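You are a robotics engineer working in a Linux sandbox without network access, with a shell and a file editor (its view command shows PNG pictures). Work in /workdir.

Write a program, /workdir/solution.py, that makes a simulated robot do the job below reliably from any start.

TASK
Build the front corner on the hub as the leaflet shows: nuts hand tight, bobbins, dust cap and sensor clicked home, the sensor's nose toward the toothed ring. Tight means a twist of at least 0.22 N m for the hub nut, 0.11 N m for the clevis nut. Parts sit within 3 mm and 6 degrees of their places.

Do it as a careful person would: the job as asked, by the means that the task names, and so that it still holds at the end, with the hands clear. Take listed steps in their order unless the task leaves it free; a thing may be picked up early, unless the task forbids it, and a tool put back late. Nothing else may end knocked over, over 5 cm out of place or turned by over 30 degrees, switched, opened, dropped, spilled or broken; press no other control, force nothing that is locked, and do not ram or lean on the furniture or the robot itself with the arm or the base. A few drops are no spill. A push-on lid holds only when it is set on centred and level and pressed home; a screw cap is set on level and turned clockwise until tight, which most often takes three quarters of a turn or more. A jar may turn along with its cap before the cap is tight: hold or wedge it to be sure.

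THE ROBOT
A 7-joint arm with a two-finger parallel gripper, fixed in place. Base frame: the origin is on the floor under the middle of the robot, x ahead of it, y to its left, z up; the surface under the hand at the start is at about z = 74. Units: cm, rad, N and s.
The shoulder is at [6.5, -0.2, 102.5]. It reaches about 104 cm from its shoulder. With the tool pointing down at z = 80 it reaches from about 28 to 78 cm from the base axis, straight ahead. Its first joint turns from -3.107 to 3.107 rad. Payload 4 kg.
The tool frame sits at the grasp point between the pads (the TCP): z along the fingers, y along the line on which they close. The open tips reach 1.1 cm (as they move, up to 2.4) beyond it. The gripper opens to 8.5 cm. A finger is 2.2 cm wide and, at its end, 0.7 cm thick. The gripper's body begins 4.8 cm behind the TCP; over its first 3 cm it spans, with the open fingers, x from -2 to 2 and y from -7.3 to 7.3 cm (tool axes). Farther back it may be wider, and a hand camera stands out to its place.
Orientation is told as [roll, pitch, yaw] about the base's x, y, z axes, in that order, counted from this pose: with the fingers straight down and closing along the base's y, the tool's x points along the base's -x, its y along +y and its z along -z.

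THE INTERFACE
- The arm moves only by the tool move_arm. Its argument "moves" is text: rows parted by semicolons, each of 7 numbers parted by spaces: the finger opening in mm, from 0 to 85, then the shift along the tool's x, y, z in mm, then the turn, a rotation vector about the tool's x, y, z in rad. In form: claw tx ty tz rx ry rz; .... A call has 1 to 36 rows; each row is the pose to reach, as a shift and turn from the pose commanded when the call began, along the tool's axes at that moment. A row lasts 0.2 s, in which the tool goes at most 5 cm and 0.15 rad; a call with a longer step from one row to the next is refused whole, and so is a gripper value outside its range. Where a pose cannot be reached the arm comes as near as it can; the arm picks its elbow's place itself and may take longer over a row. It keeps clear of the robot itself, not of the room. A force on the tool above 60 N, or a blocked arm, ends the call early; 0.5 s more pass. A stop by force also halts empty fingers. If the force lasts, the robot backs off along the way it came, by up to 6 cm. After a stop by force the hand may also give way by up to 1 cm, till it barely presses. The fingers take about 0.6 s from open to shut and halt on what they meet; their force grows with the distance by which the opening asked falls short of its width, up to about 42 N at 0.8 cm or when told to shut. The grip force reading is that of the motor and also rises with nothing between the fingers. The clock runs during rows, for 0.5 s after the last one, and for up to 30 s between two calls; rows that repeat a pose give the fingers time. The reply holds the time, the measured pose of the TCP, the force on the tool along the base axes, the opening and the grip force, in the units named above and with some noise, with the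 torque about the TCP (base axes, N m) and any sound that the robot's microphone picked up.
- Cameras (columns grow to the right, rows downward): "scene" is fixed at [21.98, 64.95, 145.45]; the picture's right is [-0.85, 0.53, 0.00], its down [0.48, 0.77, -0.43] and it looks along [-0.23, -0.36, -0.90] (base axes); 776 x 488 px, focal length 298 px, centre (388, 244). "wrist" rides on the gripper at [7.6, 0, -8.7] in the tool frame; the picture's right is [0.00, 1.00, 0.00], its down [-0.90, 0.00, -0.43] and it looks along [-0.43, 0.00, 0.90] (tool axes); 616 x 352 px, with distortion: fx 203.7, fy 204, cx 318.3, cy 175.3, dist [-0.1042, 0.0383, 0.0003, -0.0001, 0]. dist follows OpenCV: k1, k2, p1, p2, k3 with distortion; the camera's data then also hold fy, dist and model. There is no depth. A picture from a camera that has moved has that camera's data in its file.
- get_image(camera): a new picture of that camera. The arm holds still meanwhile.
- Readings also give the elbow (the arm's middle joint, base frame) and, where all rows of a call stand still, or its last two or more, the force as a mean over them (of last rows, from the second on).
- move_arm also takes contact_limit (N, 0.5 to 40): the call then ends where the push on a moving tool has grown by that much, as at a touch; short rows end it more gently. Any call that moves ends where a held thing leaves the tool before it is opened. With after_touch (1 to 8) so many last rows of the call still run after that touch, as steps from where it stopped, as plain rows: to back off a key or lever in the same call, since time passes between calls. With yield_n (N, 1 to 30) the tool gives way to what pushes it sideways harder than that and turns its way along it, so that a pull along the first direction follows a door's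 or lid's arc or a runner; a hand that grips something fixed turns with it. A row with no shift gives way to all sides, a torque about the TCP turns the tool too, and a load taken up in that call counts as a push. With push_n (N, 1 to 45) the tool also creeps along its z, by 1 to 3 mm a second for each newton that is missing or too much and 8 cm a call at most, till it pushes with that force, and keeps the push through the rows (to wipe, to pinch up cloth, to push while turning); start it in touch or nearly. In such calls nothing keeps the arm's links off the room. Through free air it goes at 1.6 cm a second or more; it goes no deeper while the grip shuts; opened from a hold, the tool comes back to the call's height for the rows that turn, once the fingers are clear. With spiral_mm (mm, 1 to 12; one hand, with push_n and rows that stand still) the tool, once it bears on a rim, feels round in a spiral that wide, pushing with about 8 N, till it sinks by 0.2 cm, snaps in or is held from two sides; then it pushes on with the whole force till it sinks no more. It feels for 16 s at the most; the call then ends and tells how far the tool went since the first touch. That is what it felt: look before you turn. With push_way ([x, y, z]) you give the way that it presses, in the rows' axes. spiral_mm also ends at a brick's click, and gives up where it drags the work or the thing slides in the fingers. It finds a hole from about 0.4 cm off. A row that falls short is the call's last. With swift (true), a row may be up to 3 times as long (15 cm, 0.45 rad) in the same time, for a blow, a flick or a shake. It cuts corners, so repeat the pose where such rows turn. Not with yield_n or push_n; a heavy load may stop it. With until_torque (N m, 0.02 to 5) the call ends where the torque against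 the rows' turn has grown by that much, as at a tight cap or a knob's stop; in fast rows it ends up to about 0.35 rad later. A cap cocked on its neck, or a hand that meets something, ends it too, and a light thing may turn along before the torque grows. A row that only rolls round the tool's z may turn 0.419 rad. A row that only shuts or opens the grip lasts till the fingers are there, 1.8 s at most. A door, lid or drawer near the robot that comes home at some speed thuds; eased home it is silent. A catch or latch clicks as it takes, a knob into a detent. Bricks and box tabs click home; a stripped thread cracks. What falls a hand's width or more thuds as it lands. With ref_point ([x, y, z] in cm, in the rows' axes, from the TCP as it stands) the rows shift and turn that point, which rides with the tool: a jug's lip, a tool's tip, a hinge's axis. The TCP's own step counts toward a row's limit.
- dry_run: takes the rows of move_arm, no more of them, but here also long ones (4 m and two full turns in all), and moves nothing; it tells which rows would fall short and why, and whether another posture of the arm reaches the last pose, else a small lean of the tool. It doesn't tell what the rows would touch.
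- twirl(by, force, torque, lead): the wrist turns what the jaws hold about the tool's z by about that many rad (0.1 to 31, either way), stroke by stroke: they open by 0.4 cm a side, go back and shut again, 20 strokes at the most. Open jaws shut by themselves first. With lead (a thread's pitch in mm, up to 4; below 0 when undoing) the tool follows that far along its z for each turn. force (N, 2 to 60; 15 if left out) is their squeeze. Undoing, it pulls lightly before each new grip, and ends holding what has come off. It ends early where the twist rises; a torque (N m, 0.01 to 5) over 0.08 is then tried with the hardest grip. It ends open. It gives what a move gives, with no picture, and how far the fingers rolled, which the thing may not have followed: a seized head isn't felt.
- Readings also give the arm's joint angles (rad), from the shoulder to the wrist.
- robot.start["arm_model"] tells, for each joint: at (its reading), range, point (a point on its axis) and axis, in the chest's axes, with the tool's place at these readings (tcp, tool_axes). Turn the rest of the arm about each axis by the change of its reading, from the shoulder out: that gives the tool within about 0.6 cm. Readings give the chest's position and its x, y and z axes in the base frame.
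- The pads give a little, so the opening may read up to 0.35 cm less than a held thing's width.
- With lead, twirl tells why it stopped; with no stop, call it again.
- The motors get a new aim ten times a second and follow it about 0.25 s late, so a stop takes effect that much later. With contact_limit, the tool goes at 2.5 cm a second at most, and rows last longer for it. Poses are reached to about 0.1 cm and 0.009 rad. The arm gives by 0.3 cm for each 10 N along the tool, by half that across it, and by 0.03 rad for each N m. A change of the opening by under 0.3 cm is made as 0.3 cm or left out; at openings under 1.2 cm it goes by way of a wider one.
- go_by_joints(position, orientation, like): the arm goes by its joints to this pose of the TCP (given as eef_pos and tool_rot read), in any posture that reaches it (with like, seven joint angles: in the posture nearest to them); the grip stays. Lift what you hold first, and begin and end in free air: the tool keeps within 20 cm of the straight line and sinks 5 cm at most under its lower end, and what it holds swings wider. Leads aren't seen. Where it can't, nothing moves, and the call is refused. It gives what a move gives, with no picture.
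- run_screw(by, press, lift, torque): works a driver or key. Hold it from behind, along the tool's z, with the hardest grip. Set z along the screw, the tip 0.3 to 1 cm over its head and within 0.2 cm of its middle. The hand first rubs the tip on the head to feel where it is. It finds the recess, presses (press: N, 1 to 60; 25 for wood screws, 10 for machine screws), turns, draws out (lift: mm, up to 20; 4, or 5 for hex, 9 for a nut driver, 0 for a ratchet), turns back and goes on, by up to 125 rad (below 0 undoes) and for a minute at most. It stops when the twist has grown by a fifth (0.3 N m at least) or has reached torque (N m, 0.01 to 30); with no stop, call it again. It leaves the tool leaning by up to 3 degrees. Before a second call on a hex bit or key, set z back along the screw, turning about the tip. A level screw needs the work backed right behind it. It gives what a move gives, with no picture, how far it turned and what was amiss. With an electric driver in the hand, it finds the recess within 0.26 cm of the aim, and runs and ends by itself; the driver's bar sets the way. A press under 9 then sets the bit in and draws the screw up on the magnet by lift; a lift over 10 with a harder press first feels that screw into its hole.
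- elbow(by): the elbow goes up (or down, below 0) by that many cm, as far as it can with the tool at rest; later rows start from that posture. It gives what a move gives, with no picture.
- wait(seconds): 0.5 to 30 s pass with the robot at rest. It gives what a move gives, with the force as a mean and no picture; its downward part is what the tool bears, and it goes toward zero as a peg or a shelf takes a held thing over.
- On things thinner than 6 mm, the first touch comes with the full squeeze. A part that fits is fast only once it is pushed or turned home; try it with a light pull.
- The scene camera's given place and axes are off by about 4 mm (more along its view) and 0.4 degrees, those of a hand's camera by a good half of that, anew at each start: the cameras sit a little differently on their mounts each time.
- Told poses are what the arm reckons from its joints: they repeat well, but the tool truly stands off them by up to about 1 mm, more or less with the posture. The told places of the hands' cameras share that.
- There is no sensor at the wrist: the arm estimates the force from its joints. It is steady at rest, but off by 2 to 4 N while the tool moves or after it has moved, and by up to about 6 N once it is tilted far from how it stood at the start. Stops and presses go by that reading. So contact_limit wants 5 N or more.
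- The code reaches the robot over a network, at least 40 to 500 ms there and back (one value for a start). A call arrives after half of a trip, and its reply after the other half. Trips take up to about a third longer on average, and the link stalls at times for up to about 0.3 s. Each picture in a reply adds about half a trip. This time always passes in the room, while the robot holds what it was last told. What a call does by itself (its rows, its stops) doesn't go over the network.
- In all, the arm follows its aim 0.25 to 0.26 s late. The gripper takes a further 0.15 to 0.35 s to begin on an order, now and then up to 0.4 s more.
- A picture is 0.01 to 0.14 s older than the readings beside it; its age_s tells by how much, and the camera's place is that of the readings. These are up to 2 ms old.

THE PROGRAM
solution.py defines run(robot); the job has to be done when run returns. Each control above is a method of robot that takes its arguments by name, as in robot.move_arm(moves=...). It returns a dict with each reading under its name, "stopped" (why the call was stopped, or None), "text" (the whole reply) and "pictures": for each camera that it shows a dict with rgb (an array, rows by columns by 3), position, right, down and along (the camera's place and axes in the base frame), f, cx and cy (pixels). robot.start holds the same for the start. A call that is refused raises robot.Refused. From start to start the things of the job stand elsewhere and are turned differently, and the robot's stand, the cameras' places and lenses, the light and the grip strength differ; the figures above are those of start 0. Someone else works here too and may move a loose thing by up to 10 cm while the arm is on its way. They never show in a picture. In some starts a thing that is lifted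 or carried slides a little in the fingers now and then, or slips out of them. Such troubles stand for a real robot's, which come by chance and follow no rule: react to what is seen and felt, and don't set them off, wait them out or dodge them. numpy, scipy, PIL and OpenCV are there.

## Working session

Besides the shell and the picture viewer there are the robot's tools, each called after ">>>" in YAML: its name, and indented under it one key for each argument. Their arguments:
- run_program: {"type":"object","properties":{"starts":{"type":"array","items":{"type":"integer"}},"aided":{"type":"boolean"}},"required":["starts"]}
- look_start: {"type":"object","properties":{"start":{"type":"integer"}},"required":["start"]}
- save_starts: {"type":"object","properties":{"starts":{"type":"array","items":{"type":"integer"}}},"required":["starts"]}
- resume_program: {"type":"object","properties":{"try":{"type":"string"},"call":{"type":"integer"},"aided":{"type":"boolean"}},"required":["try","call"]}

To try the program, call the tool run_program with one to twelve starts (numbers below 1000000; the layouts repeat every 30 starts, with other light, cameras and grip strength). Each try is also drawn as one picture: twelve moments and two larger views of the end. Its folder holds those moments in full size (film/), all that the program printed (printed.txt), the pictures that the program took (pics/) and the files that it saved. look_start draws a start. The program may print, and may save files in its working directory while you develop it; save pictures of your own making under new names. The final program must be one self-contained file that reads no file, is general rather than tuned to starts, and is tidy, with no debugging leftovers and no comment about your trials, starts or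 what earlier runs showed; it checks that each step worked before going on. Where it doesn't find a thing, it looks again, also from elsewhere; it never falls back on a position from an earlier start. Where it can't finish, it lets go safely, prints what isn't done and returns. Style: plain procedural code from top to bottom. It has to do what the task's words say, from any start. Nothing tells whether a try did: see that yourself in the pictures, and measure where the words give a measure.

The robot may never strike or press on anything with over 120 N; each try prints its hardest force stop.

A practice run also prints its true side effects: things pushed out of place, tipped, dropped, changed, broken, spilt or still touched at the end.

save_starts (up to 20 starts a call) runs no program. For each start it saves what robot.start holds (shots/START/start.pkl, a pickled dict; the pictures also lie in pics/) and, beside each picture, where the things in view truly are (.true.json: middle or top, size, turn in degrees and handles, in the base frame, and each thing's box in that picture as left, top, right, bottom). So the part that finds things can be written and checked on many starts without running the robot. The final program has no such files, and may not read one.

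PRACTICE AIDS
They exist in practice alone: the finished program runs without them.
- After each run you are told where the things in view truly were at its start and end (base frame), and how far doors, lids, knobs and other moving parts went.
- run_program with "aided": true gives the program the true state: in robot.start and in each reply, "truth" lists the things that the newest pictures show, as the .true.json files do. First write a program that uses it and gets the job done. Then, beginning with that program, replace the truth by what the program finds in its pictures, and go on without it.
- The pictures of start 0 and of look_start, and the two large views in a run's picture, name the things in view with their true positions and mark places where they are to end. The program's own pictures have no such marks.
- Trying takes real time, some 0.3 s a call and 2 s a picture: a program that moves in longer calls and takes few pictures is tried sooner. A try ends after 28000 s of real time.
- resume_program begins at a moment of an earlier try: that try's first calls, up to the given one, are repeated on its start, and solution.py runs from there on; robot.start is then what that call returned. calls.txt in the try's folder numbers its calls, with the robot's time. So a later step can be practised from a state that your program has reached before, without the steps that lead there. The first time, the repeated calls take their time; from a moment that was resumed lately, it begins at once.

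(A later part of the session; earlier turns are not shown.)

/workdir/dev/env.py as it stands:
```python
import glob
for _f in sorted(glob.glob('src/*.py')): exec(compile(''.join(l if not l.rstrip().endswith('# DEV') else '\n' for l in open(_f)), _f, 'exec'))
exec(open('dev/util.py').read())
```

```bash
cd /workdir; ./G 048_start119 322 375 260
```

```text
 #322 t=609 drive<travel p=146.5,-135.4,98.3 w=0.24 F=0.2,1.6,-1.4 M=-0.33,-0.07,-0.04 o=85.3 g=0 q=0.5,1.7,-0.4,0.8,0.6 
 edges 0.86
NOTE examine hub nut 0.85 at [ 24. -120. 5.] [0. 0. 1.] over -0.4
 plan hub nut 18.9 lean 0.0
 #324 t=617 drive<travel p=23.3,-120.7,79.5 w=0.41 F=0.6,2.1,-0.5 M=-0.29,0.02,-0.09 o=57.2 g=0 q=0.4,1.6,-0.4,0.9,0.7 
 #325 t=618 drive<move p=24.5,-120.3,59.6 w=0.41 F=0.0,1.7,2.2 M=-0.28,0.02,-0.04 o=57.2 g=0 q=0.4,1.6,-0.4,0.8,0.7 
 #326 t=620 drive<move p=24.2,-120.5,46.2 w=0.41 F=0.6,0.1,-1.8 M=-0.04,0.07,-0.05 o=57.2 g=0 q=0.4,1.6,-0.4,0.8,0.7 
 #327 t=621 lower<take p=24.2,-120.4,24.5 w=0.41 F=-0.8,2.2,-3.5 M=-0.32,-0.12,-0.04 o=57.2 g=0 q=0.4,1.6,-0.4,0.7,0.7 
 miss [-0.15 -0.05 0.14 -2.19 -0.04 -2.75]
 #328 t=624 set_claw<close_on p=23.8,-120.3,24.8 w=0.40 F=0.1,2.4,-2.7 M=-0.33,0.00,-0.03 o=40.8 g=41 q=0.4,1.6,-0.4,0.7,0.7 
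 #329 t=627 drive<travel p=0.0,0.1,178.4 w=-0.16 F=-0.4,1.9,-2.0 M=-0.27,-0.08,-0.13 o=40.8 g=41 q=0.6,0.9,-0.4,1.4,0.1 
 held hub nut 0.97 [ -1.02 0.02 1.29 -2.3 -20.53 -1.73] [-1.14 0.02 26.41]
 closely 0.97 [-0.41 -0.01 0.58 -1.04 -7.57 -0.69]
 base 0.99 [-0.17 -0.11 -0.26 1.27]
 off [-0.3 -0.34 14.97 -6.57 8.55 -0.15]
 #331 t=629 drive<move p=-0.3,0.1,163.5 w=-0.16 F=-1.4,2.5,-0.9 M=-0.31,-0.31,0.10 o=40.8 g=42 q=0.5,1.0,-0.4,1.4,0.1 
 miss [-0.13 0.03 0.07 -3.56 1.56 -0.15]
 #332 t=630 lower<slide_on p=-0.5,0.3,139.2 w=-0.16 F=-1.2,0.9,-1.6 M=-0.20,-0.36,0.00 o=40.8 g=42 q=0.5,1.0,-0.4,1.3,0.1 
 left -4.5
 #333 t=632 set_claw<screw_down p=-0.5,0.3,139.4 w=-0.16 F=-1.3,0.9,-1.3 M=-0.20,-0.37,0.00 o=49.5 g=0 q=0.5,1.0,-0.4,1.3,0.1 
 #334 t=634 screw_down<fit_part p=-0.3,-0.4,143.2 w=-0.16 F=-1.8,1.5,-0.6 M=-0.30,-0.37,-0.10 o=49.5 g=0 q=0.5,1.0,-0.4,1.3,0.1 
 #335 t=682 screw_down<fit_part p=-0.5,-1.2,142.8 w=-1.21 F=-1.1,2.4,-2.0 M=-0.45,-0.15,-0.07 o=60.8 g=0 q=0.4,1.0,-0.3,1.3,-1.0 fingers rolled: 10.472 | strokes: 5
 left 3.8
 #336 t=684 screw_down<fit_part p=0.0,0.3,139.3 w=-1.21 F=0.7,0.8,-1.9 M=-0.23,0.11,0.02 o=60.8 g=0 q=0.4,1.0,-0.3,1.3,-1.0 
 #337 t=732 screw_down<fit_part p=-0.3,-0.6,140.7 w=-2.27 F=1.1,1.4,-1.3 M=-0.31,0.12,-0.12 o=60.8 g=0 q=0.5,1.0,-0.4,1.3,-2.0 fingers rolled: 10.472 | strokes: 5
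 left 1.3
 #338 t=734 screw_down<fit_part p=0.1,-0.6,137.3 w=-2.27 F=-1.6,0.2,-0.4 M=-0.18,-0.27,-0.05 o=60.8 g=0 q=0.5,1.0,-0.4,1.3,-2.0 
 #339 t=792 screw_down<fit_part p=0.2,-0.1,138.5 w=-0.17 F=0.3,2.0,-1.2 M=-0.36,0.07,-0.21 o=60.8 g=0 q=0.0,1.0,0.0,1.3,-0.2 fingers rolled: 10.472 | strokes: 5
 left -1.2
 #340 t=794 screw_down<fit_part p=-0.5,-0.4,136.9 w=-0.17 F=0.5,0.5,-1.2 M=-0.14,0.09,-0.10 o=60.8 g=0 q=0.0,1.0,0.0,1.2,-0.2 
 #341 t=842 screw_down<fit_part p=0.0,-0.9,137.5 w=-1.23 F=-0.1,3.6,-1.4 M=-0.53,0.15,-0.06 o=60.8 g=0 q=0.2,1.0,-0.2,1.3,-1.1 fingers rolled: 10.472 | strokes: 5
 left -3.7
 #342 t=844 screw_down<fit_part p=0.1,-0.1,136.5 w=-1.23 F=0.1,1.5,-1.2 M=-0.18,0.13,0.00 o=60.8 g=0 q=0.2,1.0,-0.2,1.2,-1.1 
 #343 t=893 screw_down<fit_part p=0.7,-0.8,137.8 w=-2.27 F=0.3,1.8,-3.2 M=-0.27,0.01,-0.25 o=60.8 g=0 q=0.5,1.0,-0.4,1.3,-2.1 fingers rolled: 10.472 | strokes: 5
 left -6.2
 #344 t=894 screw_down<fit_part p=0.1,0.2,135.5 w=-2.27 F=-1.1,1.0,-1.7 M=-0.13,-0.21,-0.14 o=60.8 g=0 q=0.5,1.0,-0.4,1.3,-2.1 
 #345 t=952 screw_down<fit_part p=-0.1,-0.3,135.7 w=-0.20 F=1.0,-0.1,-1.6 M=-0.02,0.05,-0.17 o=60.8 g=0 q=-0.0,1.0,0.0,1.3,-0.2 fingers rolled: 10.472 | strokes: 5
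 left -8.7
 #346 t=954 screw_down<fit_part p=-0.1,-0.3,136.4 w=-0.20 F=1.8,1.4,-0.3 M=-0.27,0.21,-0.09 o=60.8 g=0 q=-0.0,1.0,0.0,1.3,-0.2 
 #347 t=1002 screw_down<fit_part p=-1.0,-0.5,136.6 w=-1.25 F=0.6,1.6,-2.3 M=-0.29,0.09,-0.12 o=60.8 g=0 q=0.2,1.0,-0.2,1.3,-1.1 fingers rolled: 10.472 | strokes: 5
 left -11.2
 #348 t=1003 screw_down<fit_part p=-0.3,-0.2,137.2 w=-1.25 F=0.5,0.5,-1.8 M=-0.13,0.03,-0.11 o=60.8 g=0 q=0.2,1.0,-0.2,1.3,-1.1 
 #349 t=1052 screw_down<fit_part p=-0.7,0.3,135.8 w=-2.30 F=0.6,1.1,-1.6 M=-0.24,0.07,-0.15 o=60.8 g=0 q=0.5,1.0,-0.4,1.3,-2.1 fingers rolled: 10.472 | strokes: 5
 left -13.7
 #350 t=1054 screw_down<fit_part p=-1.0,0.8,225.7 w=-2.30 F=0.5,1.7,-3.2 M=-0.22,0.10,-0.03 o=60.8 g=0 q=0.5,0.8,-0.4,1.5,-2.1 
 #351 t=1062 take_posture<screw_down p=-0.6,0.4,225.4 w=-0.00 F=0.2,0.3,-3.1 M=-0.07,0.08,-0.02 o=60.8 g=0 q=0.4,0.8,-0.3,1.5,0.1 
SETBACK the hub nut did not come tight
 #353 t=1063 set_claw<regroup p=-0.7,0.4,225.4 w=-0.00 F=0.0,0.3,-3.1 M=-0.06,0.07,-0.02 o=68.8 g=0 q=0.4,0.8,-0.3,1.5,0.1 
 #354 t=1065 drive<move p=-0.8,-0.3,255.2 w=-0.00 F=-1.2,1.0,-3.5 M=-0.16,-0.22,-0.26 o=68.8 g=0 q=0.4,0.7,-0.3,1.6,0.1 
 #355 t=1068 drive<travel p=-111.9,-51.0,205.1 w=-0.20 F=0.7,0.8,-1.0 M=0.05,0.13,0.01 o=85.3 g=0 q=0.4,1.0,-0.3,1.3,-0.0 
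 #357 t=1070 drive<travel p=14.7,-86.9,205.2 w=0.00 F=0.1,1.5,-2.2 M=-0.33,-0.04,-0.10 o=85.3 g=0 q=0.4,1.4,-0.3,1.2,0.2 
 #359 t=1072 drive<travel p=121.8,-13.8,205.3 w=0.20 F=-0.6,2.4,-1.8 M=-0.41,-0.08,-0.09 o=85.3 g=0 q=0.4,1.1,-0.3,1.3,0.4 
RES hub nut 0.9 [-0.66 0.17 -0.85] lean 0.004 yaw -0.045 colour 1.0
 #361 t=1076 drive<travel p=-1.0,0.2,191.1 w=0.00 F=-0.4,-0.1,-2.1 M=0.04,-0.08,0.07 o=61.2 g=0 q=0.4,0.9,-0.3,1.4,0.2 
 #362 t=1078 set_claw<screw_down p=-0.8,0.2,191.6 w=0.00 F=0.9,1.5,-1.1 M=-0.19,0.13,0.03 o=49.2 g=0 q=0.4,0.9,-0.3,1.4,0.2 
SETBACK row 1 steps farther than a row can; nothing moved
 #364 t=1079 set_claw<regroup p=-0.8,0.2,191.6 w=0.00 F=0.8,1.6,-1.2 M=-0.21,0.12,0.04 o=57.2 g=0 q=0.4,0.9,-0.3,1.4,0.2 
 #365 t=1081 drive<move p=-1.1,0.2,221.9 w=0.00 F=-0.7,2.3,-1.7 M=-0.34,-0.17,-0.27 o=57.2 g=0 q=0.4,0.8,-0.3,1.5,0.1 
 #366 t=1083 drive<travel p=-111.7,-51.5,205.7 w=-0.19 F=0.1,0.9,-2.3 M=-0.08,-0.03,-0.22 o=85.3 g=0 q=0.4,1.1,-0.3,1.3,-0.0 
 #368 t=1086 drive<travel p=13.9,-86.8,205.2 w=0.00 F=-1.2,2.8,-1.6 M=-0.56,-0.24,-0.06 o=85.3 g=0 q=0.4,1.4,-0.3,1.2,0.2 
 #370 t=1088 drive<travel p=122.7,-14.5,204.6 w=0.20 F=0.6,1.2,-3.2 M=-0.28,-0.03,-0.07 o=85.3 g=0 q=0.4,1.1,-0.3,1.3,0.4 
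RES hub nut 0.91 [-0.74 0.28 -1. ] lean 0.004 yaw -0.055 colour 1.0
 #372 t=1092 drive<travel p=-1.1,0.4,191.3 w=-0.00 F=-0.5,1.6,-2.5 M=-0.14,-0.07,-0.12 o=61.2 g=0 q=0.4,0.9,-0.3,1.4,0.2 
 #373 t=1094 set_claw<screw_down p=-1.1,0.3,191.3 w=-0.00 F=-0.5,1.7,-2.4 M=-0.16,-0.08,-0.13 o=49.2 g=0 q=0.4,0.9,-0.3,1.4,0.2 
SETBACK row 1 steps farther than a row can; nothing moved
 #375 t=1095 set_claw<regroup p=-1.1,0.4,191.4 w=-0.00 F=-0.5,1.7,-2.5 M=-0.16,-0.08,-0.12 o=57.2 g=0 q=0.4,0.9,-0.3,1.4,0.2 
```

```bash
cd /workdir && ls runs/048_start119 | head -20; cat runs/048_start119/printed.txt | head -40; ./P 048_start119 300 362; grep -h "hub nut" runs/04[0-8]*/log.txt | grep -i "examine" | head -30
```

```text
calls.txt
film
film.png
log.txt
pics
printed.txt
solution.py
states.pkl
views.pkl
Setback: FORCED drop at [-48.  28. 101.].
Setback: FORCED drop at [-71. -57. 113.].
Setback: FORCED drop at [ 80.  22. 160.].
Setback: FORCED drop at [ 141. -174.   84.].
Setback: FORCED drop at [ 10.  -6. 176.].
Setback: the hub nut did not come tight.
Setback: row 1 steps farther than a row can; nothing moved.
Setback: row 1 steps farther than a row can; nothing moved.
Setback: row 1 steps farther than a row can; nothing moved.
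Setback: row 1 steps farther than a row can; nothing moved.
Setback: row 1 steps farther than a row can; nothing moved.
Setback: row 1 steps farther than a row can; nothing moved.
Stopped: the hub nut could not be fitted.
Not fitted: hub nut, dust cap, sensor, shim, clevis, clevis nut, clevis nut
#303=80:do_step #307=81:look_aro #309=82:look_aro #311=83:look_aro #313=84:look_aro #315=85:look_aro #317=86:look_aro #319=87:look_aro #321=88:look_aro #323=89:look_aro #330=90:line_up< #352=91:do_step #356=92:look_aro #358=93:look_aro #360=94:look_aro 
NOTE examine hub nut 0.96 at [ 258. -142.    5.] [0. 0. 1.] over -0.3
NOTE examine hub nut 0.95 at [ 275. -121.    6.] [0. 0. 1.] over -0.2
NOTE examine hub nut 0.95 at [ 170. -180.    6.] [0. 0. 1.] over 0.0
NOTE examine hub nut 0.95 at [  74. -120.    5.] [0. 0. 1.] over -0.2
NOTE examine hub nut 0.91 at [150. -88.   5.] [-0. -0.  1.] over -0.5
NOTE examine hub nut 0.85 at [  24. -120.    5.] [0. 0. 1.] over -0.4
NOTE examine hub nut 0.91 at [  89. -113.    5.] [ 0. -0.  1.] over -0.2
```

```bash
cd /workdir && for r in 040 041 042 044 045 048; do ./R $r | grep "^####\|hub nut:" | cut -c1-330; done | grep -B1 "hub nut" | grep -v "^--" | paste - - | sed 's/##### runs.//' | cut -c1-330
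```

```text
040_start38	13 hub nut: h L-1.0 L3.8 L1.3 L0.34 =0.99(0.2 0.4 0.5) 
040_start40	13 hub nut: h L-0.6 L3.8 L1.3 L0.34 =0.81(0.2 -0.5 0.7) 
040_start41	13 hub nut: h h L-0.6 L3.8 L1.3 L0.29 =0.97(0.3 -0.2 0.3) 
040_start54	13 hub nut: h L-0.3 L3.8 L1.3 L0.29 =0.84(0.2 -0.3 0.6) 
041_start46	13 hub nut: #327 !! FORCED drop at [ 258 -141 66.] #341 examine hub nut 0.96 at [ 258 -142 5.] [0 0 1.] over -0.3 h L1.7 L-0.5 L3.8 L1.3 L0.26 =0.92(0.2 0.3 -0.2) #376 tight 41.3 0.001:0.08 0.002:0.35 0.010:0.44 0.013:0.57 0.016:0.87 0.025:1.19 =0.92(0.2 0.3 0.0) #383 nut turned 0.014 =0.91(0.3 0.2 0.1) 
042_start48	13 hub nut: #363 !! FORCED drop at [ 234 -111 98.] #377 examine hub nut 0.95 at [ 275 -121 6.] [0 0 1.] over -0.2 h L-0.2 L3.8 L1.3 L0.37 =0.88(-0.2 -0.2 -0.2) 
044_start61	13 hub nut: h L-0.8 L3.8 L1.3 L0.47 =0.82(0.7 -0.4 0.9) 
044_start63	13 hub nut: h L-1.2 L3.8 L1.3 L0.17 =1.0(0.6 0.7 0.6) 
044_start65	13 hub nut: h L-0.2 L3.8 L1.3 L0.41 =0.97(0.3 -0.1 0.4) 
044_start69	13 hub nut: h L-0.5 L3.8 L1.3 L0.37 =0.91(0.1 -0.2 0.2) 
044_start81	13 hub nut: h L-0.3 L3.8 L1.3 L0.47 =0.92(0.0 -0.2 0.2) 
044_start82	13 hub nut: h L-0.9 L3.8 L1.3 L0.41 =0.8(0.2 0.6 0.7) 
044_start83	13 hub nut: h L-0.3 L3.8 L1.3 L0.37 =0.99(0.2 -0.2 -0.0) 
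044_start87	13 hub nut: h L-0.7 L3.8 L1.3 L0.41 =0.79(0.4 -0.2 0.4) 
045_start102	13 hub nut: h L-0.8 L3.8 L1.3 L0.41 =0.83(0.4 0.2 0.7) 
045_start103	13 hub nut: h h L-0.6 L3.8 L1.3 L0.46 =0.88(0.4 -0.0 0.6) 
045_start104	13 hub nut: h L-0.7 L3.8 L1.3 L0.18 =0.91(0.4 0.2 -0.1) 
045_start105	13 hub nut: h L-0.6 L3.8 L1.3 L0.3 =0.86(0.3 0.7 0.9) 
045_start106	13 hub nut: h L-0.4 L3.8 L1.3 L0.41 =0.84(0.3 0.1 0.5) 
045_start107	13 hub nut: h L-0.7 L3.8 L1.3 L0.37 =0.84(0.3 -0.3 0.3) 
045_start108	13 hub nut: h L-1.0 L3.8 L1.3 L0.37 =0.94(0.2 0.1 0.1) 
045_start109	13 hub nut: h L-0.8 L3.8 L1.3 L0.47 =0.87(0.6 0.4 1.0) 
045_start92	13 hub nut: h L-0.7 L3.8 L1.3 L0.22 =0.96(0.3 -0.1 0.3) 
045_start94	13 hub nut: h L-0.3 L3.8 L1.3 L0.37 =0.88(0.1 0.1 0.4) 
045_start96	13 hub nut: h L-1.0 L3.8 L1.3 L0.41 =0.79(0.7 -0.5 0.6) 
045_start97	13 hub nut: h L-0.4 L3.8 L1.3 L0.3 =0.91(0.2 0.4 0.7) 
048_start101	9 hub nut: #300 !! FORCED drop at [ 162 -173 91.] #314 examine hub nut 0.95 at [ 170 -180 6.] [0 0 1.] over 0.0 h L-0.6 L3.8 L1.3 L0.34 =0.97(0.4 0.2 0.1) 
048_start110	9 hub nut: #316 !! FORCED drop at [ 8 -8 177.] =0.32c0.02(0.4 0.7 12.3) lean0.035 #336 examine hub nut 0.95 at [ 74 -120 5.] [0 0 1.] over -0.2 h L-0.0 L3.8 L1.3 L0.37 =1.0(0.3 -0.1 0.2) 
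048_start118	9 hub nut: thud #312 !! FORCED drop at [ 92 -54 144.] #326 examine hub nut 0.91 at [150 -88 5.] [-0 -0 1.] over -0.5 H0.97[-1.1 1.5 -23 -6] (0.97 -0.6) L-0.5 L3.8 L1.3 L0.47 =0.77(0.1 0.8 1.1) 
048_start119	9 hub nut: #302 !! FORCED drop at [ 10 -6 176.] =0.28c0.0(-0.5 0.1 -2.4) lean0.03 #322 examine hub nut 0.85 at [ 24 -120 5.] [0 0 1.] over -0.4 H0.97[-1.0 1.3 -21 -2] (0.97 -0.4) L-4.5 L3.8 L1.3 L-1.2 L-3.7 L-6.2 L-8.7 L-11.2 L-13.7 #351 !! the hub nut did not come tight =0.9(-0.7 0.2 -0.8) #362 !! row 1 steps farth
048_start120	9 hub nut: #278 !! FORCED drop at [ 31 -20 176.] =0.27c0.02(0.5 0.6 12.4) lean0.04 #298 examine hub nut 0.91 at [ 89 -113 5.] [ 0 -0 1.] over -0.2 H0.94[-0.6 1.3 -22 -8] (0.95 -0.1) L-0.6 L3.8 L1.3 L0.47 =0.86(0.5 -0.2 0.7) 
```

```bash
cd /workdir && cat dev/m.py; ./P 048_start110 330 348; ./P 048_start120 292 310; ./P 048_start101 308 325; ./P 048_start118 320 338
```

```text
# python dev/m.py cols scale run:idx[:x0,y0,x1,y1] ... : pictures of several runs
exec(open('dev/env.py').read())
C={}; ims=[]; sc=float(sys.argv[2])
for a in sys.argv[3:]:
    r,i,*b=a.split(':'); C[r]=C.get(r) or pickle.load(open(rundir(r)+'/views.pkl','rb')); v=C[r][int(i)]
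    im=cv2.imdecode(v['image'],-1)[:,:,::-1]; k=sc
    if b: x0,y0,x1,y1=map(int,b[0].split(',')); im=im[y0:y1,x0:x1]; k=min(616*sc/(x1-x0),352*sc/(y1-y0))
    im=cv2.resize(im,None,fx=k,fy=k,interpolation=cv2.INTER_CUBIC).copy()
    cv2.putText(im,f"{r} {i} {v['tag']}",(4,14),0,0.45,(0,255,255),1,cv2.LINE_AA); ims.append(im)
sheet(ims,int(sys.argv[1]))
#331=97:look_aro #333=98:look_aro #335=99:look_aro #337=100:look_aro #344=101:line_up< 
#293=80:look_aro #295=81:look_aro #297=82:look_aro #299=83:look_aro #306=84:line_up< 
#309=83:look_aro #311=84:look_aro #313=85:look_aro #315=86:look_aro #322=87:line_up< 
#321=90:look_aro #323=91:look_aro #325=92:look_aro #327=93:look_aro #334=94:line_up< 
```

```bash
cd /workdir && python3 dev/m.py 3 0.8 048_start119:87:200,90,440,260 048_start110:98:200,90,440,260 048_start101:84:200,90,440,260 048_start119:90:220,130,420,290 048_start110:101:220,130,420,290 048_start101:87:220,130,420,290
```

```text
(no output)
```

View /workdir/view/a.jpg

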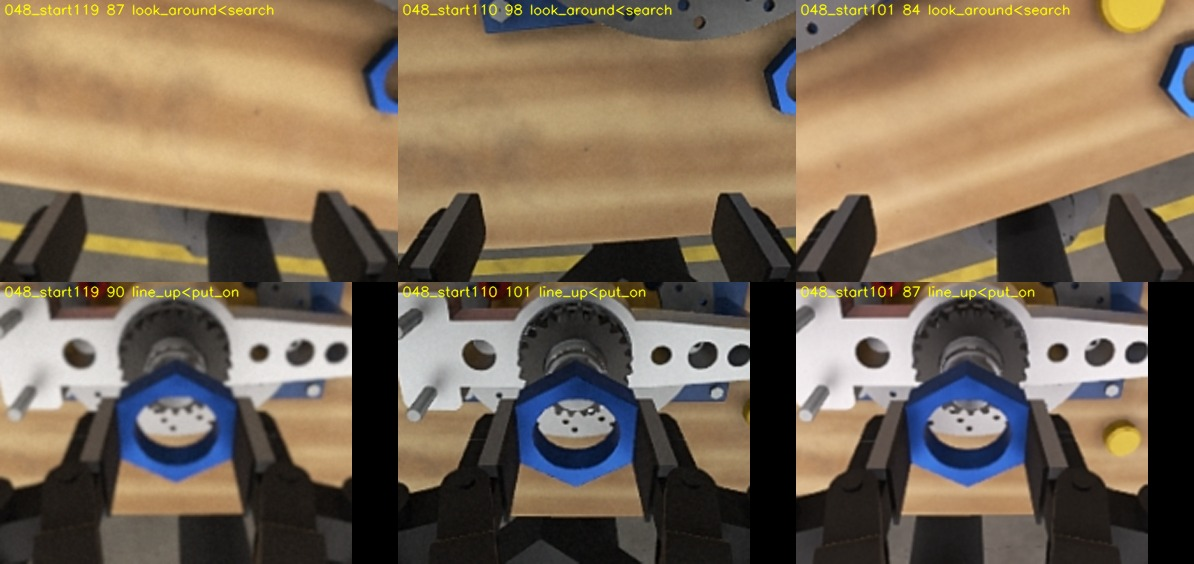

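```bash
cd /workdir && for r in 040 041 042 044 045 048; do ./R $r | grep "^####\|clevis nut:" | awk '/^####/{n=$2; next} /!!/{print n, $0}' | sed 's/runs.//' | cut -c1-700; done
```

```text
040_start38 18 clevis nut: h H1.0[-1.8 1.2 -59 -8] (1.0 -0.3) L0.6 L4.53 L2.87 L1.2 L0.24 =1.0(1.0 1.0 3.4) #417 !! the clevis nut does not sit on its seat =0.79(0.0 -0.1 -0.7) L-0.8 =0.99(-0.4 1.2 0.5) 
040_start40 18 clevis nut: h L1.0 L4.53 L2.87 L1.2 L0.25 =1.0(0.7 0.1 3.1) #572 !! the clevis nut does not sit on its seat =0.76(-0.6 -1.2 -0.4) L-0.49 =1.0(-0.1 1.2 1.1) 
041_start46 18 clevis nut: #754 !! FORCED drop at [448 -38 68.] #768 examine clevis nut 0.98 at [449 -37 5.] [0 0 1.] over -0.6 H1.0[1.7 -0.7 13 18] (1.0 1.0) L0.6 L4.53 L2.87 L1.2 L0.19 =0.78(-0.6 0.2 -0.3) #808 tight 14.1 0.002:0.03 0.007:0.12 0.012:0.16 0.019:0.15 0.035:0.17 0.052:0.13 0.075:0.25 0.002:-0.14 -0.021:-0.19 -0.037:-0.20 =0.79(-0.7 0.2 -0.1) #815 nut turned -0.002 =0.94(0.2 0.6 2.4) 
044_start82 19 clevis nut: H0.59[1.9 1.9 244 5] #461 !! the clevis nut is not in the fingers as it was h #464 lay tilt -0.0 wrist -0.0 [250 -95 -0.] 1.0 H0.9[-4.1 1.6 -66 5] (0.36 0.9) H0.95[-1.2 0.4 -73 -44] (0.96 0.1) H0.96[-1.1 0.3 -72 -19] (0.95 0.1) H0.94[-1.7 0.9 -89 5] (0.94 0.1) L-0.8 #488 <stopped: the grip shut on nothing> L6.2 #490 !! the clevis nut did not come tight =0.39c0.01(-0.5 -0.3 -1.1) lean0.038 #510 examine clevis nut 0.82 at [-91 -11 116.] [-0.03 -1 0 ] over 109.7 #510 retrieve 18.0 tilt 0.0 wrist -0.28 width 13.8 #517 lay tilt 0.0 wrist -1.4 [ 302 -121 7.] 0.0 #532 examine clevis nut 0.68 at [ 296 -119 6.] [ 0.89 -0.45 -0 ] over -0.8 #532 retrieve 3.2 tilt -0.45 wrist 
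044_start87 18 clevis nut: #387 !! the clevis nut slipped out of the fingers #401 examine clevis nut 0.86 at [146 -66 8.] [0.99 0.15 0 ] over 1.0 #401 retrieve 2.9 tilt -0.45 wrist -1.12 width 13.8 h #408 lay tilt 1.12 wrist 1.37 [ 183 -108 4.] 1.0 h L0.8 L4.53 L2.87 L1.2 L0.19 =0.99(0.6 0.2 3.4) =0.77(-0.9 -0.7 -0.1) lean0.043 
045_start105 18 clevis nut: h L0.4 L4.53 L2.87 L1.2 L0.22 =0.99(-0.8 0.8 3.2) =0.7(0.5 1.6 -1.3) lean0.226 #456 !! the clevis nut does not sit on its seat =0.86(-1.4 -1.4 -0.8) L-0.84 =1.0(-0.6 0.8 0.5) 
045_start106 19 clevis nut: h L0.9 L4.53 L2.87 L1.2 L0.19 =0.96(1.1 0.2 1.2) =0.76(0.4 0.4 -0.1) lean0.04 #416 !! the clevis nut does not sit on its seat =0.44c0.52(-0.1 -0.4 -1.9) lean0.072 #437 examine clevis nut 0.51 at [-80 -21 117.] [0 0 1.] over 111.2 #444 !! the clevis nut slipped out of the fingers =0.79(-0.3 -0.1 -1.2) lean0.041 L-1.21 =1.0(-0.1 1.2 0.9)
045_start92 18 clevis nut: H1.0[-1.7 0.1 -24 39] (1.0 -1.3) #359 !! the clevis nut has slid in the fingers h #362 lay tilt 0.02 wrist -0.05 [ 400 -171 0.] 1.0 h H1.0[-1.4 0.9 -32 22] (1.0 -0.3) L0.6 L4.53 L2.87 L1.2 L0.18 =1.0(0.8 -0.3 2.5) 
048_start101 14 clevis nut: #522 !! FORCED drop at [366 -64 100.] #536 examine clevis nut 0.84 at [421 -73 5.] [0 0 1.] over -0.6 h L0.9 L4.53 L2.87 L1.2 L0.22 =0.94(0.2 0.5 2.6) 
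```

```bash
cd /workdir && for r in 040 044 045; do ./R $r | grep "clevis nut:" | grep -v '!!' | cut -c15-75; done | head -50; ./G 045_start92 300 420 200 | grep -A14 "== 13" | grep -A2 "slide_on"
```

```text
 h H0.9[-1.2 0.9 -52 -6] (0.9 0.1) L0.6 L4.53 L2.87 L1.2 L0.2
 h h L1.0 L4.53 L2.87 L1.2 L0.22 =1.0(0.5 -0.2 2.1)
 h L0.8 L4.53 L2.87 L1.2 L0.22 =0.96(0.7 0.2 0.4) 
 H0.9[1.3 -1.0 62 3] (0.91 -0.2) L0.8 L4.53 L2.87 L1.2 L0.19 
 h L0.6 L4.53 L2.87 L1.2 L0.22 =0.99(0.6 -0.7 1.4) 
 h H0.94[-0.2 -0.2 -6 -52] (0.92 -0.3) h L0.7 L4.53 L2.87 L1.
 h L0.9 L4.53 L2.87 L1.2 L0.19 =0.99(1.3 -0.2 2.7) 
 H0.94[-0.3 0.5 6 56] (0.96 0.1) h L1.2 L4.53 L2.87 L1.2 L0.2
 h L0.4 L4.53 L2.87 L1.2 L0.2 =0.97(0.3 0.5 3.3) =0.75(-1.2 -
 H0.61[2.4 1.8 233 -60] (0.89 0.2) H0.86[-1.0 1.3 -27 -77] (0
 h L0.8 L4.53 L2.87 L1.2 L0.19 =1.0(0.2 0.3 2.4) 
 h L1.2 L4.53 L2.87 L1.2 L0.2 =0.98(0.2 -0.4 0.9)
 h L0.8 L4.53 L2.87 L1.2 L0.2 =1.0(0.0 -0.9 1.5) 
 h L0.5 L4.53 L2.87 L1.2 L0.28 =1.0(0.6 -0.6 1.2) =0.9(0.0 0.
 h h L0.8 L4.53 L2.87 L1.2 L0.22 =1.0(-0.4 0.8 2.2) 
 h L1.2 L4.53 L2.87 L1.2 L0.19 =0.99(0.2 -0.2 1.3)
 H1.0[-1.6 0.8 -49 -19] (1.0 -0.4) H0.98[-1.8 1.0 -50 -14] (1
 h L0.8 L4.53 L2.87 L1.2 L0.28 =1.0(0.5 -0.9 0.8) 
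 H0.95[0.8 -1.4 28 9] (0.93 -0.6) L1.0 L4.53 L2.87 L1.2 L0.28
 h L1.0 L4.53 L2.87 L1.2 L0.2 =1.0(0.9 -0.0 1.5)
 H1.0[-1.3 0.6 -34 -6] (1.0 -0.4) L1.1 L4.53 L2.87 L1.2 L0.19
 h L0.5 L4.53 L2.87 L1.2 L0.2 =0.98(0.9 0.5 1.7)
 H1.0[0.2 -0.6 -5 253] (1.0 -0.2) H1.0[-0.6 0.2 -19 238] (1.0
 h h L0.7 L4.53 L2.87 L1.2 L0.19 =0.99(-0.0 0.9 1.3)
 H1.0[-0.3 0.3 -10 358] (1.0 0.0) H0.99[-0.3 0.2 -20 389] (0.
 h h L0.9 L4.53 L2.87 L1.2 L0.25 =1.0(0.3 0.6 1.7)
 h L0.3 L4.53 L2.87 L1.2 L0.19 =0.96(0.2 0.1 1.4)
 h L0.6 L4.53 L2.87 L1.2 L0.19 =0.99(-0.1 1.0 1.5) =0.82(0.2 
 h L1.6 L4.53 L2.87 L1.2 L0.2 =0.98(0.9 -0.2 4.1) =0.77(-1.1 
 h H0.91[-0.3 0.3 2 -56] (0.91 -0.1) L1.0 L4.53 L2.87 L1.2 L0
 h L1.3 L4.53 L2.87 L1.2 L0.2 =1.0(1.1 -0.5 1.3) lean0.026 
 h L0.8 L4.53 L2.87 L1.2 L0.28 =1.0(0.5 0.5 0.4)
 h h L0.7 L4.53 L2.87 L1.2 L0.19 =1.0(0.6 1.1 2.8) 
 h L0.6 L4.53 L2.87 L1.2 L0.19 =1.0(0.3 0.2 1.3)
 h L0.5 L4.53 L2.87 L1.2 L0.25 =1.0(0.2 0.9 2.5)
 h L1.0 L4.53 L2.87 L1.2 L0.2 =1.0(0.8 -0.5 1.8) 
 h L0.8 L4.53 L2.87 L1.2 L0.28 =1.0(-0.0 0.8 0.3)
 h L0.6 L4.53 L2.87 L1.2 L0.19 =0.99(0.3 0.9 3.2) =0.74(-1.4 
 h L1.4 L4.53 L2.87 L1.2 L0.28 =0.94(0.8 0.9 3.6) =0.78(-1.0 
 h L1.3 L4.53 L2.87 L1.2 L0.22 =0.98(0.3 -0.1 1.3) 
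 h L0.7 L4.53 L2.87 L1.2 L0.19 =1.0(0.8 0.2 -0.2)
```

```bash
cd /workdir && ./R 048_start110 | grep "shim:" | cut -c1-700; ./R 048_start120 | grep "shim:" | cut -c1-700;  ./R 048_start101 | grep "shim:" | cut -c1-500; ./R 048_start118 | grep "shim:" | cut -c1-700; ./R 041_start46 | grep "shim:" | cut -c1-500; grep -n -A6 "def tip_reach" src/*.py
```

```text
12 shim: #452 !! FORCED drop at [ 19 -11 170.] #466 examine shim 1.1 at [108 -37 12.] [0 0 1.] over 10.5 #466 retrieve 5.5 tilt 0.3 wrist 0.85 width 64.94842087590285 #471 !! the fingers did not close well on the shim #485 examine shim 1.13 at [108 -37 12.] [0 0 1.] over 10.3 #485 retrieve 10.3 tilt 0.6 wrist 0.85 width 64.94842087590285 #490 !! the fingers did not close well on the shim #504 examine shim 1.11 at [108 -37 12.] [0 0 1.] over 10.1 #504 retrieve 12.0 tilt 0.6 wrist 0.83 width 65.6 #509 !! the fingers did not close well on the shim #525 examine shim 1.13 at [119 -24 12.] [-0.05 -0 1 ] over 9.1 #525 retrieve 3.8 tilt 0.3 wrist 0.89 width 65.02464969445445 #530 !! the fingers did 
12 shim: thud #457 !! FORCED drop at [129 17 139.] #471 examine shim 1.15 at [173 -1 1.] [ 0 -0 1.] over -0.2 #471 retrieve 0.6 tilt 0.0 wrist -1.08 width 29.599999999999994 #476 !! the fingers did not close well on the shim #490 examine shim 1.16 at [173 -2 1.] [ 0 -0 1.] over -0.6 #490 retrieve 0.7 tilt 0.0 wrist -1.11 width 29.599999999999998 #495 !! the fingers did not close well on the shim #509 examine shim 1.18 at [174 -3 1.] [ 0 -0 1.] over -0.4 #509 retrieve 1.7 tilt 0.0 wrist -1.14 width 29.6 #514 !! the fingers did not close well on the shim #528 examine shim 1.17 at [174 -4 1.] [ 0 -0 1.] over -0.0 #533 !! the fingers met something on their way to the shim #547 examine shim 1.17 
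12 shim: #452 !! FORCED drop at [336 -45 84.] #466 examine shim 1.1 at [361 -49 14.] [0 0 1.] over 12.3 h L-1.9 =0.96(-0.6 -0.9 -0.6) 
12 shim: #465 !! FORCED drop at [246 -35 104.] #479 examine shim 1.1 at [324 -42 14.] [ 0.41 -0.03 0.91] over -1.2 #484 !! the fingers met something on their way to the shim #498 examine shim 1.09 at [324 -42 14.] [ 0.4 -0.03 0.91] over -1.1 #503 !! the fingers met something on their way to the shim #517 examine shim 1.08 at [324 -42 14.] [ 0.41 -0.05 0.91] over -1.2 #522 !! the fingers met something on their way to the shim #536 examine shim 1.09 at [324 -42 14.] [ 0.41 -0.03 0.91] over -0.8 #541 !! the fingers met something on their way to the shim #555 examine shim 1.09 at [324 -42 14.] [ 0.41 -0.04 0.91] over -0.8 #560 !! the fingers met something on their way to the shim #574 examine sh
16 shim: #635 !! FORCED drop at [-79 2 153.] =0.41c0.0(-1.8 -0.9 -1.3) lean0.046 #655 examine shim 1.09 at [-44 5 98.] [0 0 1.] over 96.7 h H0.96[1.2 -1.3 16 4] (0.95 0.4) L-1.2 =0.91(0.5 0.4 -0.2) 
src/30_fit.py:19:def tip_reach(opening):
src/30_fit.py-20-    """How far the fingertips stand out beyond the TCP; they swing on links of 57 mm."""
src/30_fit.py-21-    return np.sqrt(57.15 ** 2 - (opening / 2 - 6) ** 2) - 32.6
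src/30_fit.py-22-
src/30_fit.py-23-
src/30_fit.py-24-def clear_of_hand(view, opening):
src/30_fit.py-25-    """The pixels that neither the fingers nor the picture's border spoil."""
```

```bash
cd /workdir && ./G 048_start120 471 478 200; ./G 048_start120 528 535 200; ./G 048_start110 466 473 200; ./G 048_start118 479 485 200;  ./P 048_start120 465 478; ./P 048_start110 460 473; ./P 048_start118 473 486
```

```text
 #471 t=1076 drive<travel p=292.2,-50.5,113.7 w=0.25 F=-0.3,-0.3,0.6 M=-0.30,0.06,0.04 o=85.1 g=0 q=0.0,1.6,-0.1,0.8,0.3 
 edges 0.97
NOTE examine shim 1.15 at [173. -1. 1.] [ 0. -0. 1.] over -0.2
 plan shim inf lean None
NOTE retrieve 0.6 tilt 0.0 wrist -1.08 width 29.599999999999994
 #473 t=1085 drive<travel p=189.6,4.7,88.9 w=-1.08 F=0.9,0.2,0.8 M=-0.28,0.32,0.13 o=45.1 g=0 q=0.4,1.4,-0.3,1.0,-0.8 
 #474 t=1086 lower<retrieve p=190.1,5.0,84.2 w=-1.08 F=1.4,-1.1,0.6 M=-0.08,0.28,0.16 o=45.1 g=0 q=0.4,1.4,-0.3,1.0,-0.8 
 #475 t=1089 lower<retrieve p=190.4,4.6,24.1 w=-1.08 F=-0.1,1.6,0.7 M=-0.46,0.12,0.03 o=45.1 g=0 q=0.3,1.5,-0.4,0.8,-0.8 
 miss [ 0.39 -0.53 -0.5 -1.36 -3.7 -4.1 ]
 #476 t=1091 set_claw<close_on p=191.3,4.7,26.6 w=-1.08 F=2.4,-1.7,3.5 M=-0.01,0.45,0.08 o=0.0 g=32 q=0.3,1.5,-0.4,0.8,-0.8 
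SETBACK the fingers did not close well on the shim
 #478 t=1094 set_claw<regroup p=191.3,4.6,27.0 w=-1.08 F=0.9,0.4,-0.3 M=-0.17,0.28,0.07 o=7.9 g=0 q=0.3,1.5,-0.4,0.8,-0.8 
 #528 t=1204 drive<travel p=294.4,-55.2,113.3 w=0.24 F=-0.7,-1.0,1.9 M=-0.16,-0.01,-0.03 o=85.1 g=0 q=0.0,1.6,-0.1,0.8,0.3 
 edges 0.99
NOTE examine shim 1.17 at [174. -4. 1.] [ 0. -0. 1.] over -0.0
 plan shim 41.4 lean 0.0
 #530 t=1214 drive<travel p=173.1,-4.5,73.3 w=0.47 F=0.3,-0.1,-1.1 M=-0.17,0.17,0.14 o=74.4 g=0 q=-0.0,1.5,0.0,0.9,0.4 
 #531 t=1215 drive<move p=173.7,-1.8,63.8 w=0.48 F=0.2,-3.2,18.2 M=-0.35,1.11,0.27 o=75.7 g=6 q=-0.1,1.5,0.0,0.9,0.5 
 #532 t=1217 drive<move p=174.4,-0.1,60.9 w=0.48 F=0.6,-9.5,47.6 M=-0.34,2.78,0.61 o=79.2 g=19 q=-0.1,1.5,0.0,0.8,0.5 
 #533 t=1218 lower<take p=175.6,0.3,60.7 w=0.49 F=2.1,-4.1,5.3 M=-0.34,0.48,0.42 o=74.8 g=1 q=-0.1,1.5,0.0,0.8,0.5 stopped in row 2: touch
 miss [ 4.32 1.86 42.14 80.79 40.63 23.9 ]
SETBACK the fingers met something on their way to the shim
 #535 t=1220 set_claw<regroup p=175.7,0.5,60.8 w=0.49 F=-1.0,0.0,0.6 M=-0.35,-0.11,0.06 o=83.6 g=0 q=-0.1,1.5,0.0,0.8,0.5 
 #466 t=1127 drive<travel p=229.1,-83.6,115.7 w=0.29 F=0.4,-1.2,0.5 M=0.08,0.07,-0.16 o=85.1 g=0 q=-0.0,1.9,-0.0,0.7,0.3 
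 edges 0.94
NOTE examine shim 1.1 at [108. -37. 12.] [0. 0. 1.] over 10.5
 plan shim inf lean None
NOTE retrieve 5.5 tilt 0.3 wrist 0.85 width 64.94842087590285
 #468 t=1138 drive<travel p=132.0,-67.2,94.6 w=0.87 F=0.1,-2.7,0.5 M=0.34,0.11,-0.11 o=81.2 g=0 q=-0.5,2.0,-0.0,0.4,1.0 
 #469 t=1139 lower<retrieve p=132.4,-67.2,89.2 w=0.87 F=0.8,-0.8,0.8 M=0.06,0.11,0.02 o=81.2 g=0 q=-0.5,2.0,0.0,0.4,1.0 
 #470 t=1142 lower<retrieve p=121.4,-53.6,32.1 w=0.84 F=-0.4,-2.1,-0.6 M=0.34,-0.01,-0.15 o=81.2 g=0 q=-0.4,2.1,0.0,0.3,1.0 
 miss [-0.05 -0.07 0.32 4.98 2.37 -4.3 ]
 #471 t=1144 set_claw<close_on p=123.2,-51.8,36.1 w=0.85 F=1.3,-2.8,7.3 M=0.42,-0.04,-0.16 o=0.0 g=22 q=-0.4,2.0,0.0,0.3,1.0 
SETBACK the fingers did not close well on the shim
 #473 t=1146 set_claw<regroup p=123.4,-51.7,36.5 w=0.85 F=0.6,-2.8,2.6 M=0.37,-0.03,-0.14 o=7.9 g=0 q=-0.4,2.0,0.0,0.3,1.0 
 #479 t=1150 drive<travel p=410.8,-136.6,125.3 w=0.20 F=0.7,1.8,-0.3 M=-0.29,0.49,-0.02 o=85.2 g=0 q=0.1,1.2,-0.1,1.0,0.3 
 edges 0.93
NOTE examine shim 1.1 at [324. -42. 14.] [ 0.41 -0.03 0.91] over -1.2
 plan shim 11.7 lean 0.42
 #481 t=1160 drive<travel p=329.2,-42.2,81.8 w=0.93 F=-0.0,0.7,1.8 M=-0.03,-0.07,-0.07 o=74.4 g=0 q=-0.2,0.5,-0.1,1.6,1.1 
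 #482 t=1161 drive<move p=343.5,-43.0,58.8 w=0.95 F=-0.4,-1.3,2.2 M=0.27,0.07,-0.04 o=74.4 g=0 q=-0.2,0.4,-0.1,1.7,1.1 
 #483 t=1163 drive<move p=339.1,-43.2,47.3 w=0.94 F=1.9,-0.9,0.8 M=0.22,0.45,-0.01 o=74.4 g=0 q=-0.2,0.5,-0.1,1.6,1.1 
 #484 t=1164 lower<take p=331.4,-41.9,30.1 w=0.93 F=1.8,-0.3,5.2 M=0.00,-0.01,-0.05 o=74.7 g=1 q=-0.2,0.5,-0.1,1.5,1.1 
 miss [ 1.64 -1.14 3.06 -2.76 -6.8 -2.51]
SETBACK the fingers met something on their way to the shim
#466=123:look_aro #468=124:look_aro #470=125:look_aro #472=126:look_aro #477=127:do_step 
#461=127:look_aro #463=128:look_aro #465=129:look_aro #467=130:look_aro #472=131:do_step 
#474=127:look_aro #476=128:look_aro #478=129:look_aro #480=130:look_aro #485=131:do_step 
```

```bash
cd /workdir && python3 dev/m.py 2 1 048_start120:124 048_start120:126 048_start110:129 048_start118:129
```

```text
(no output)
```

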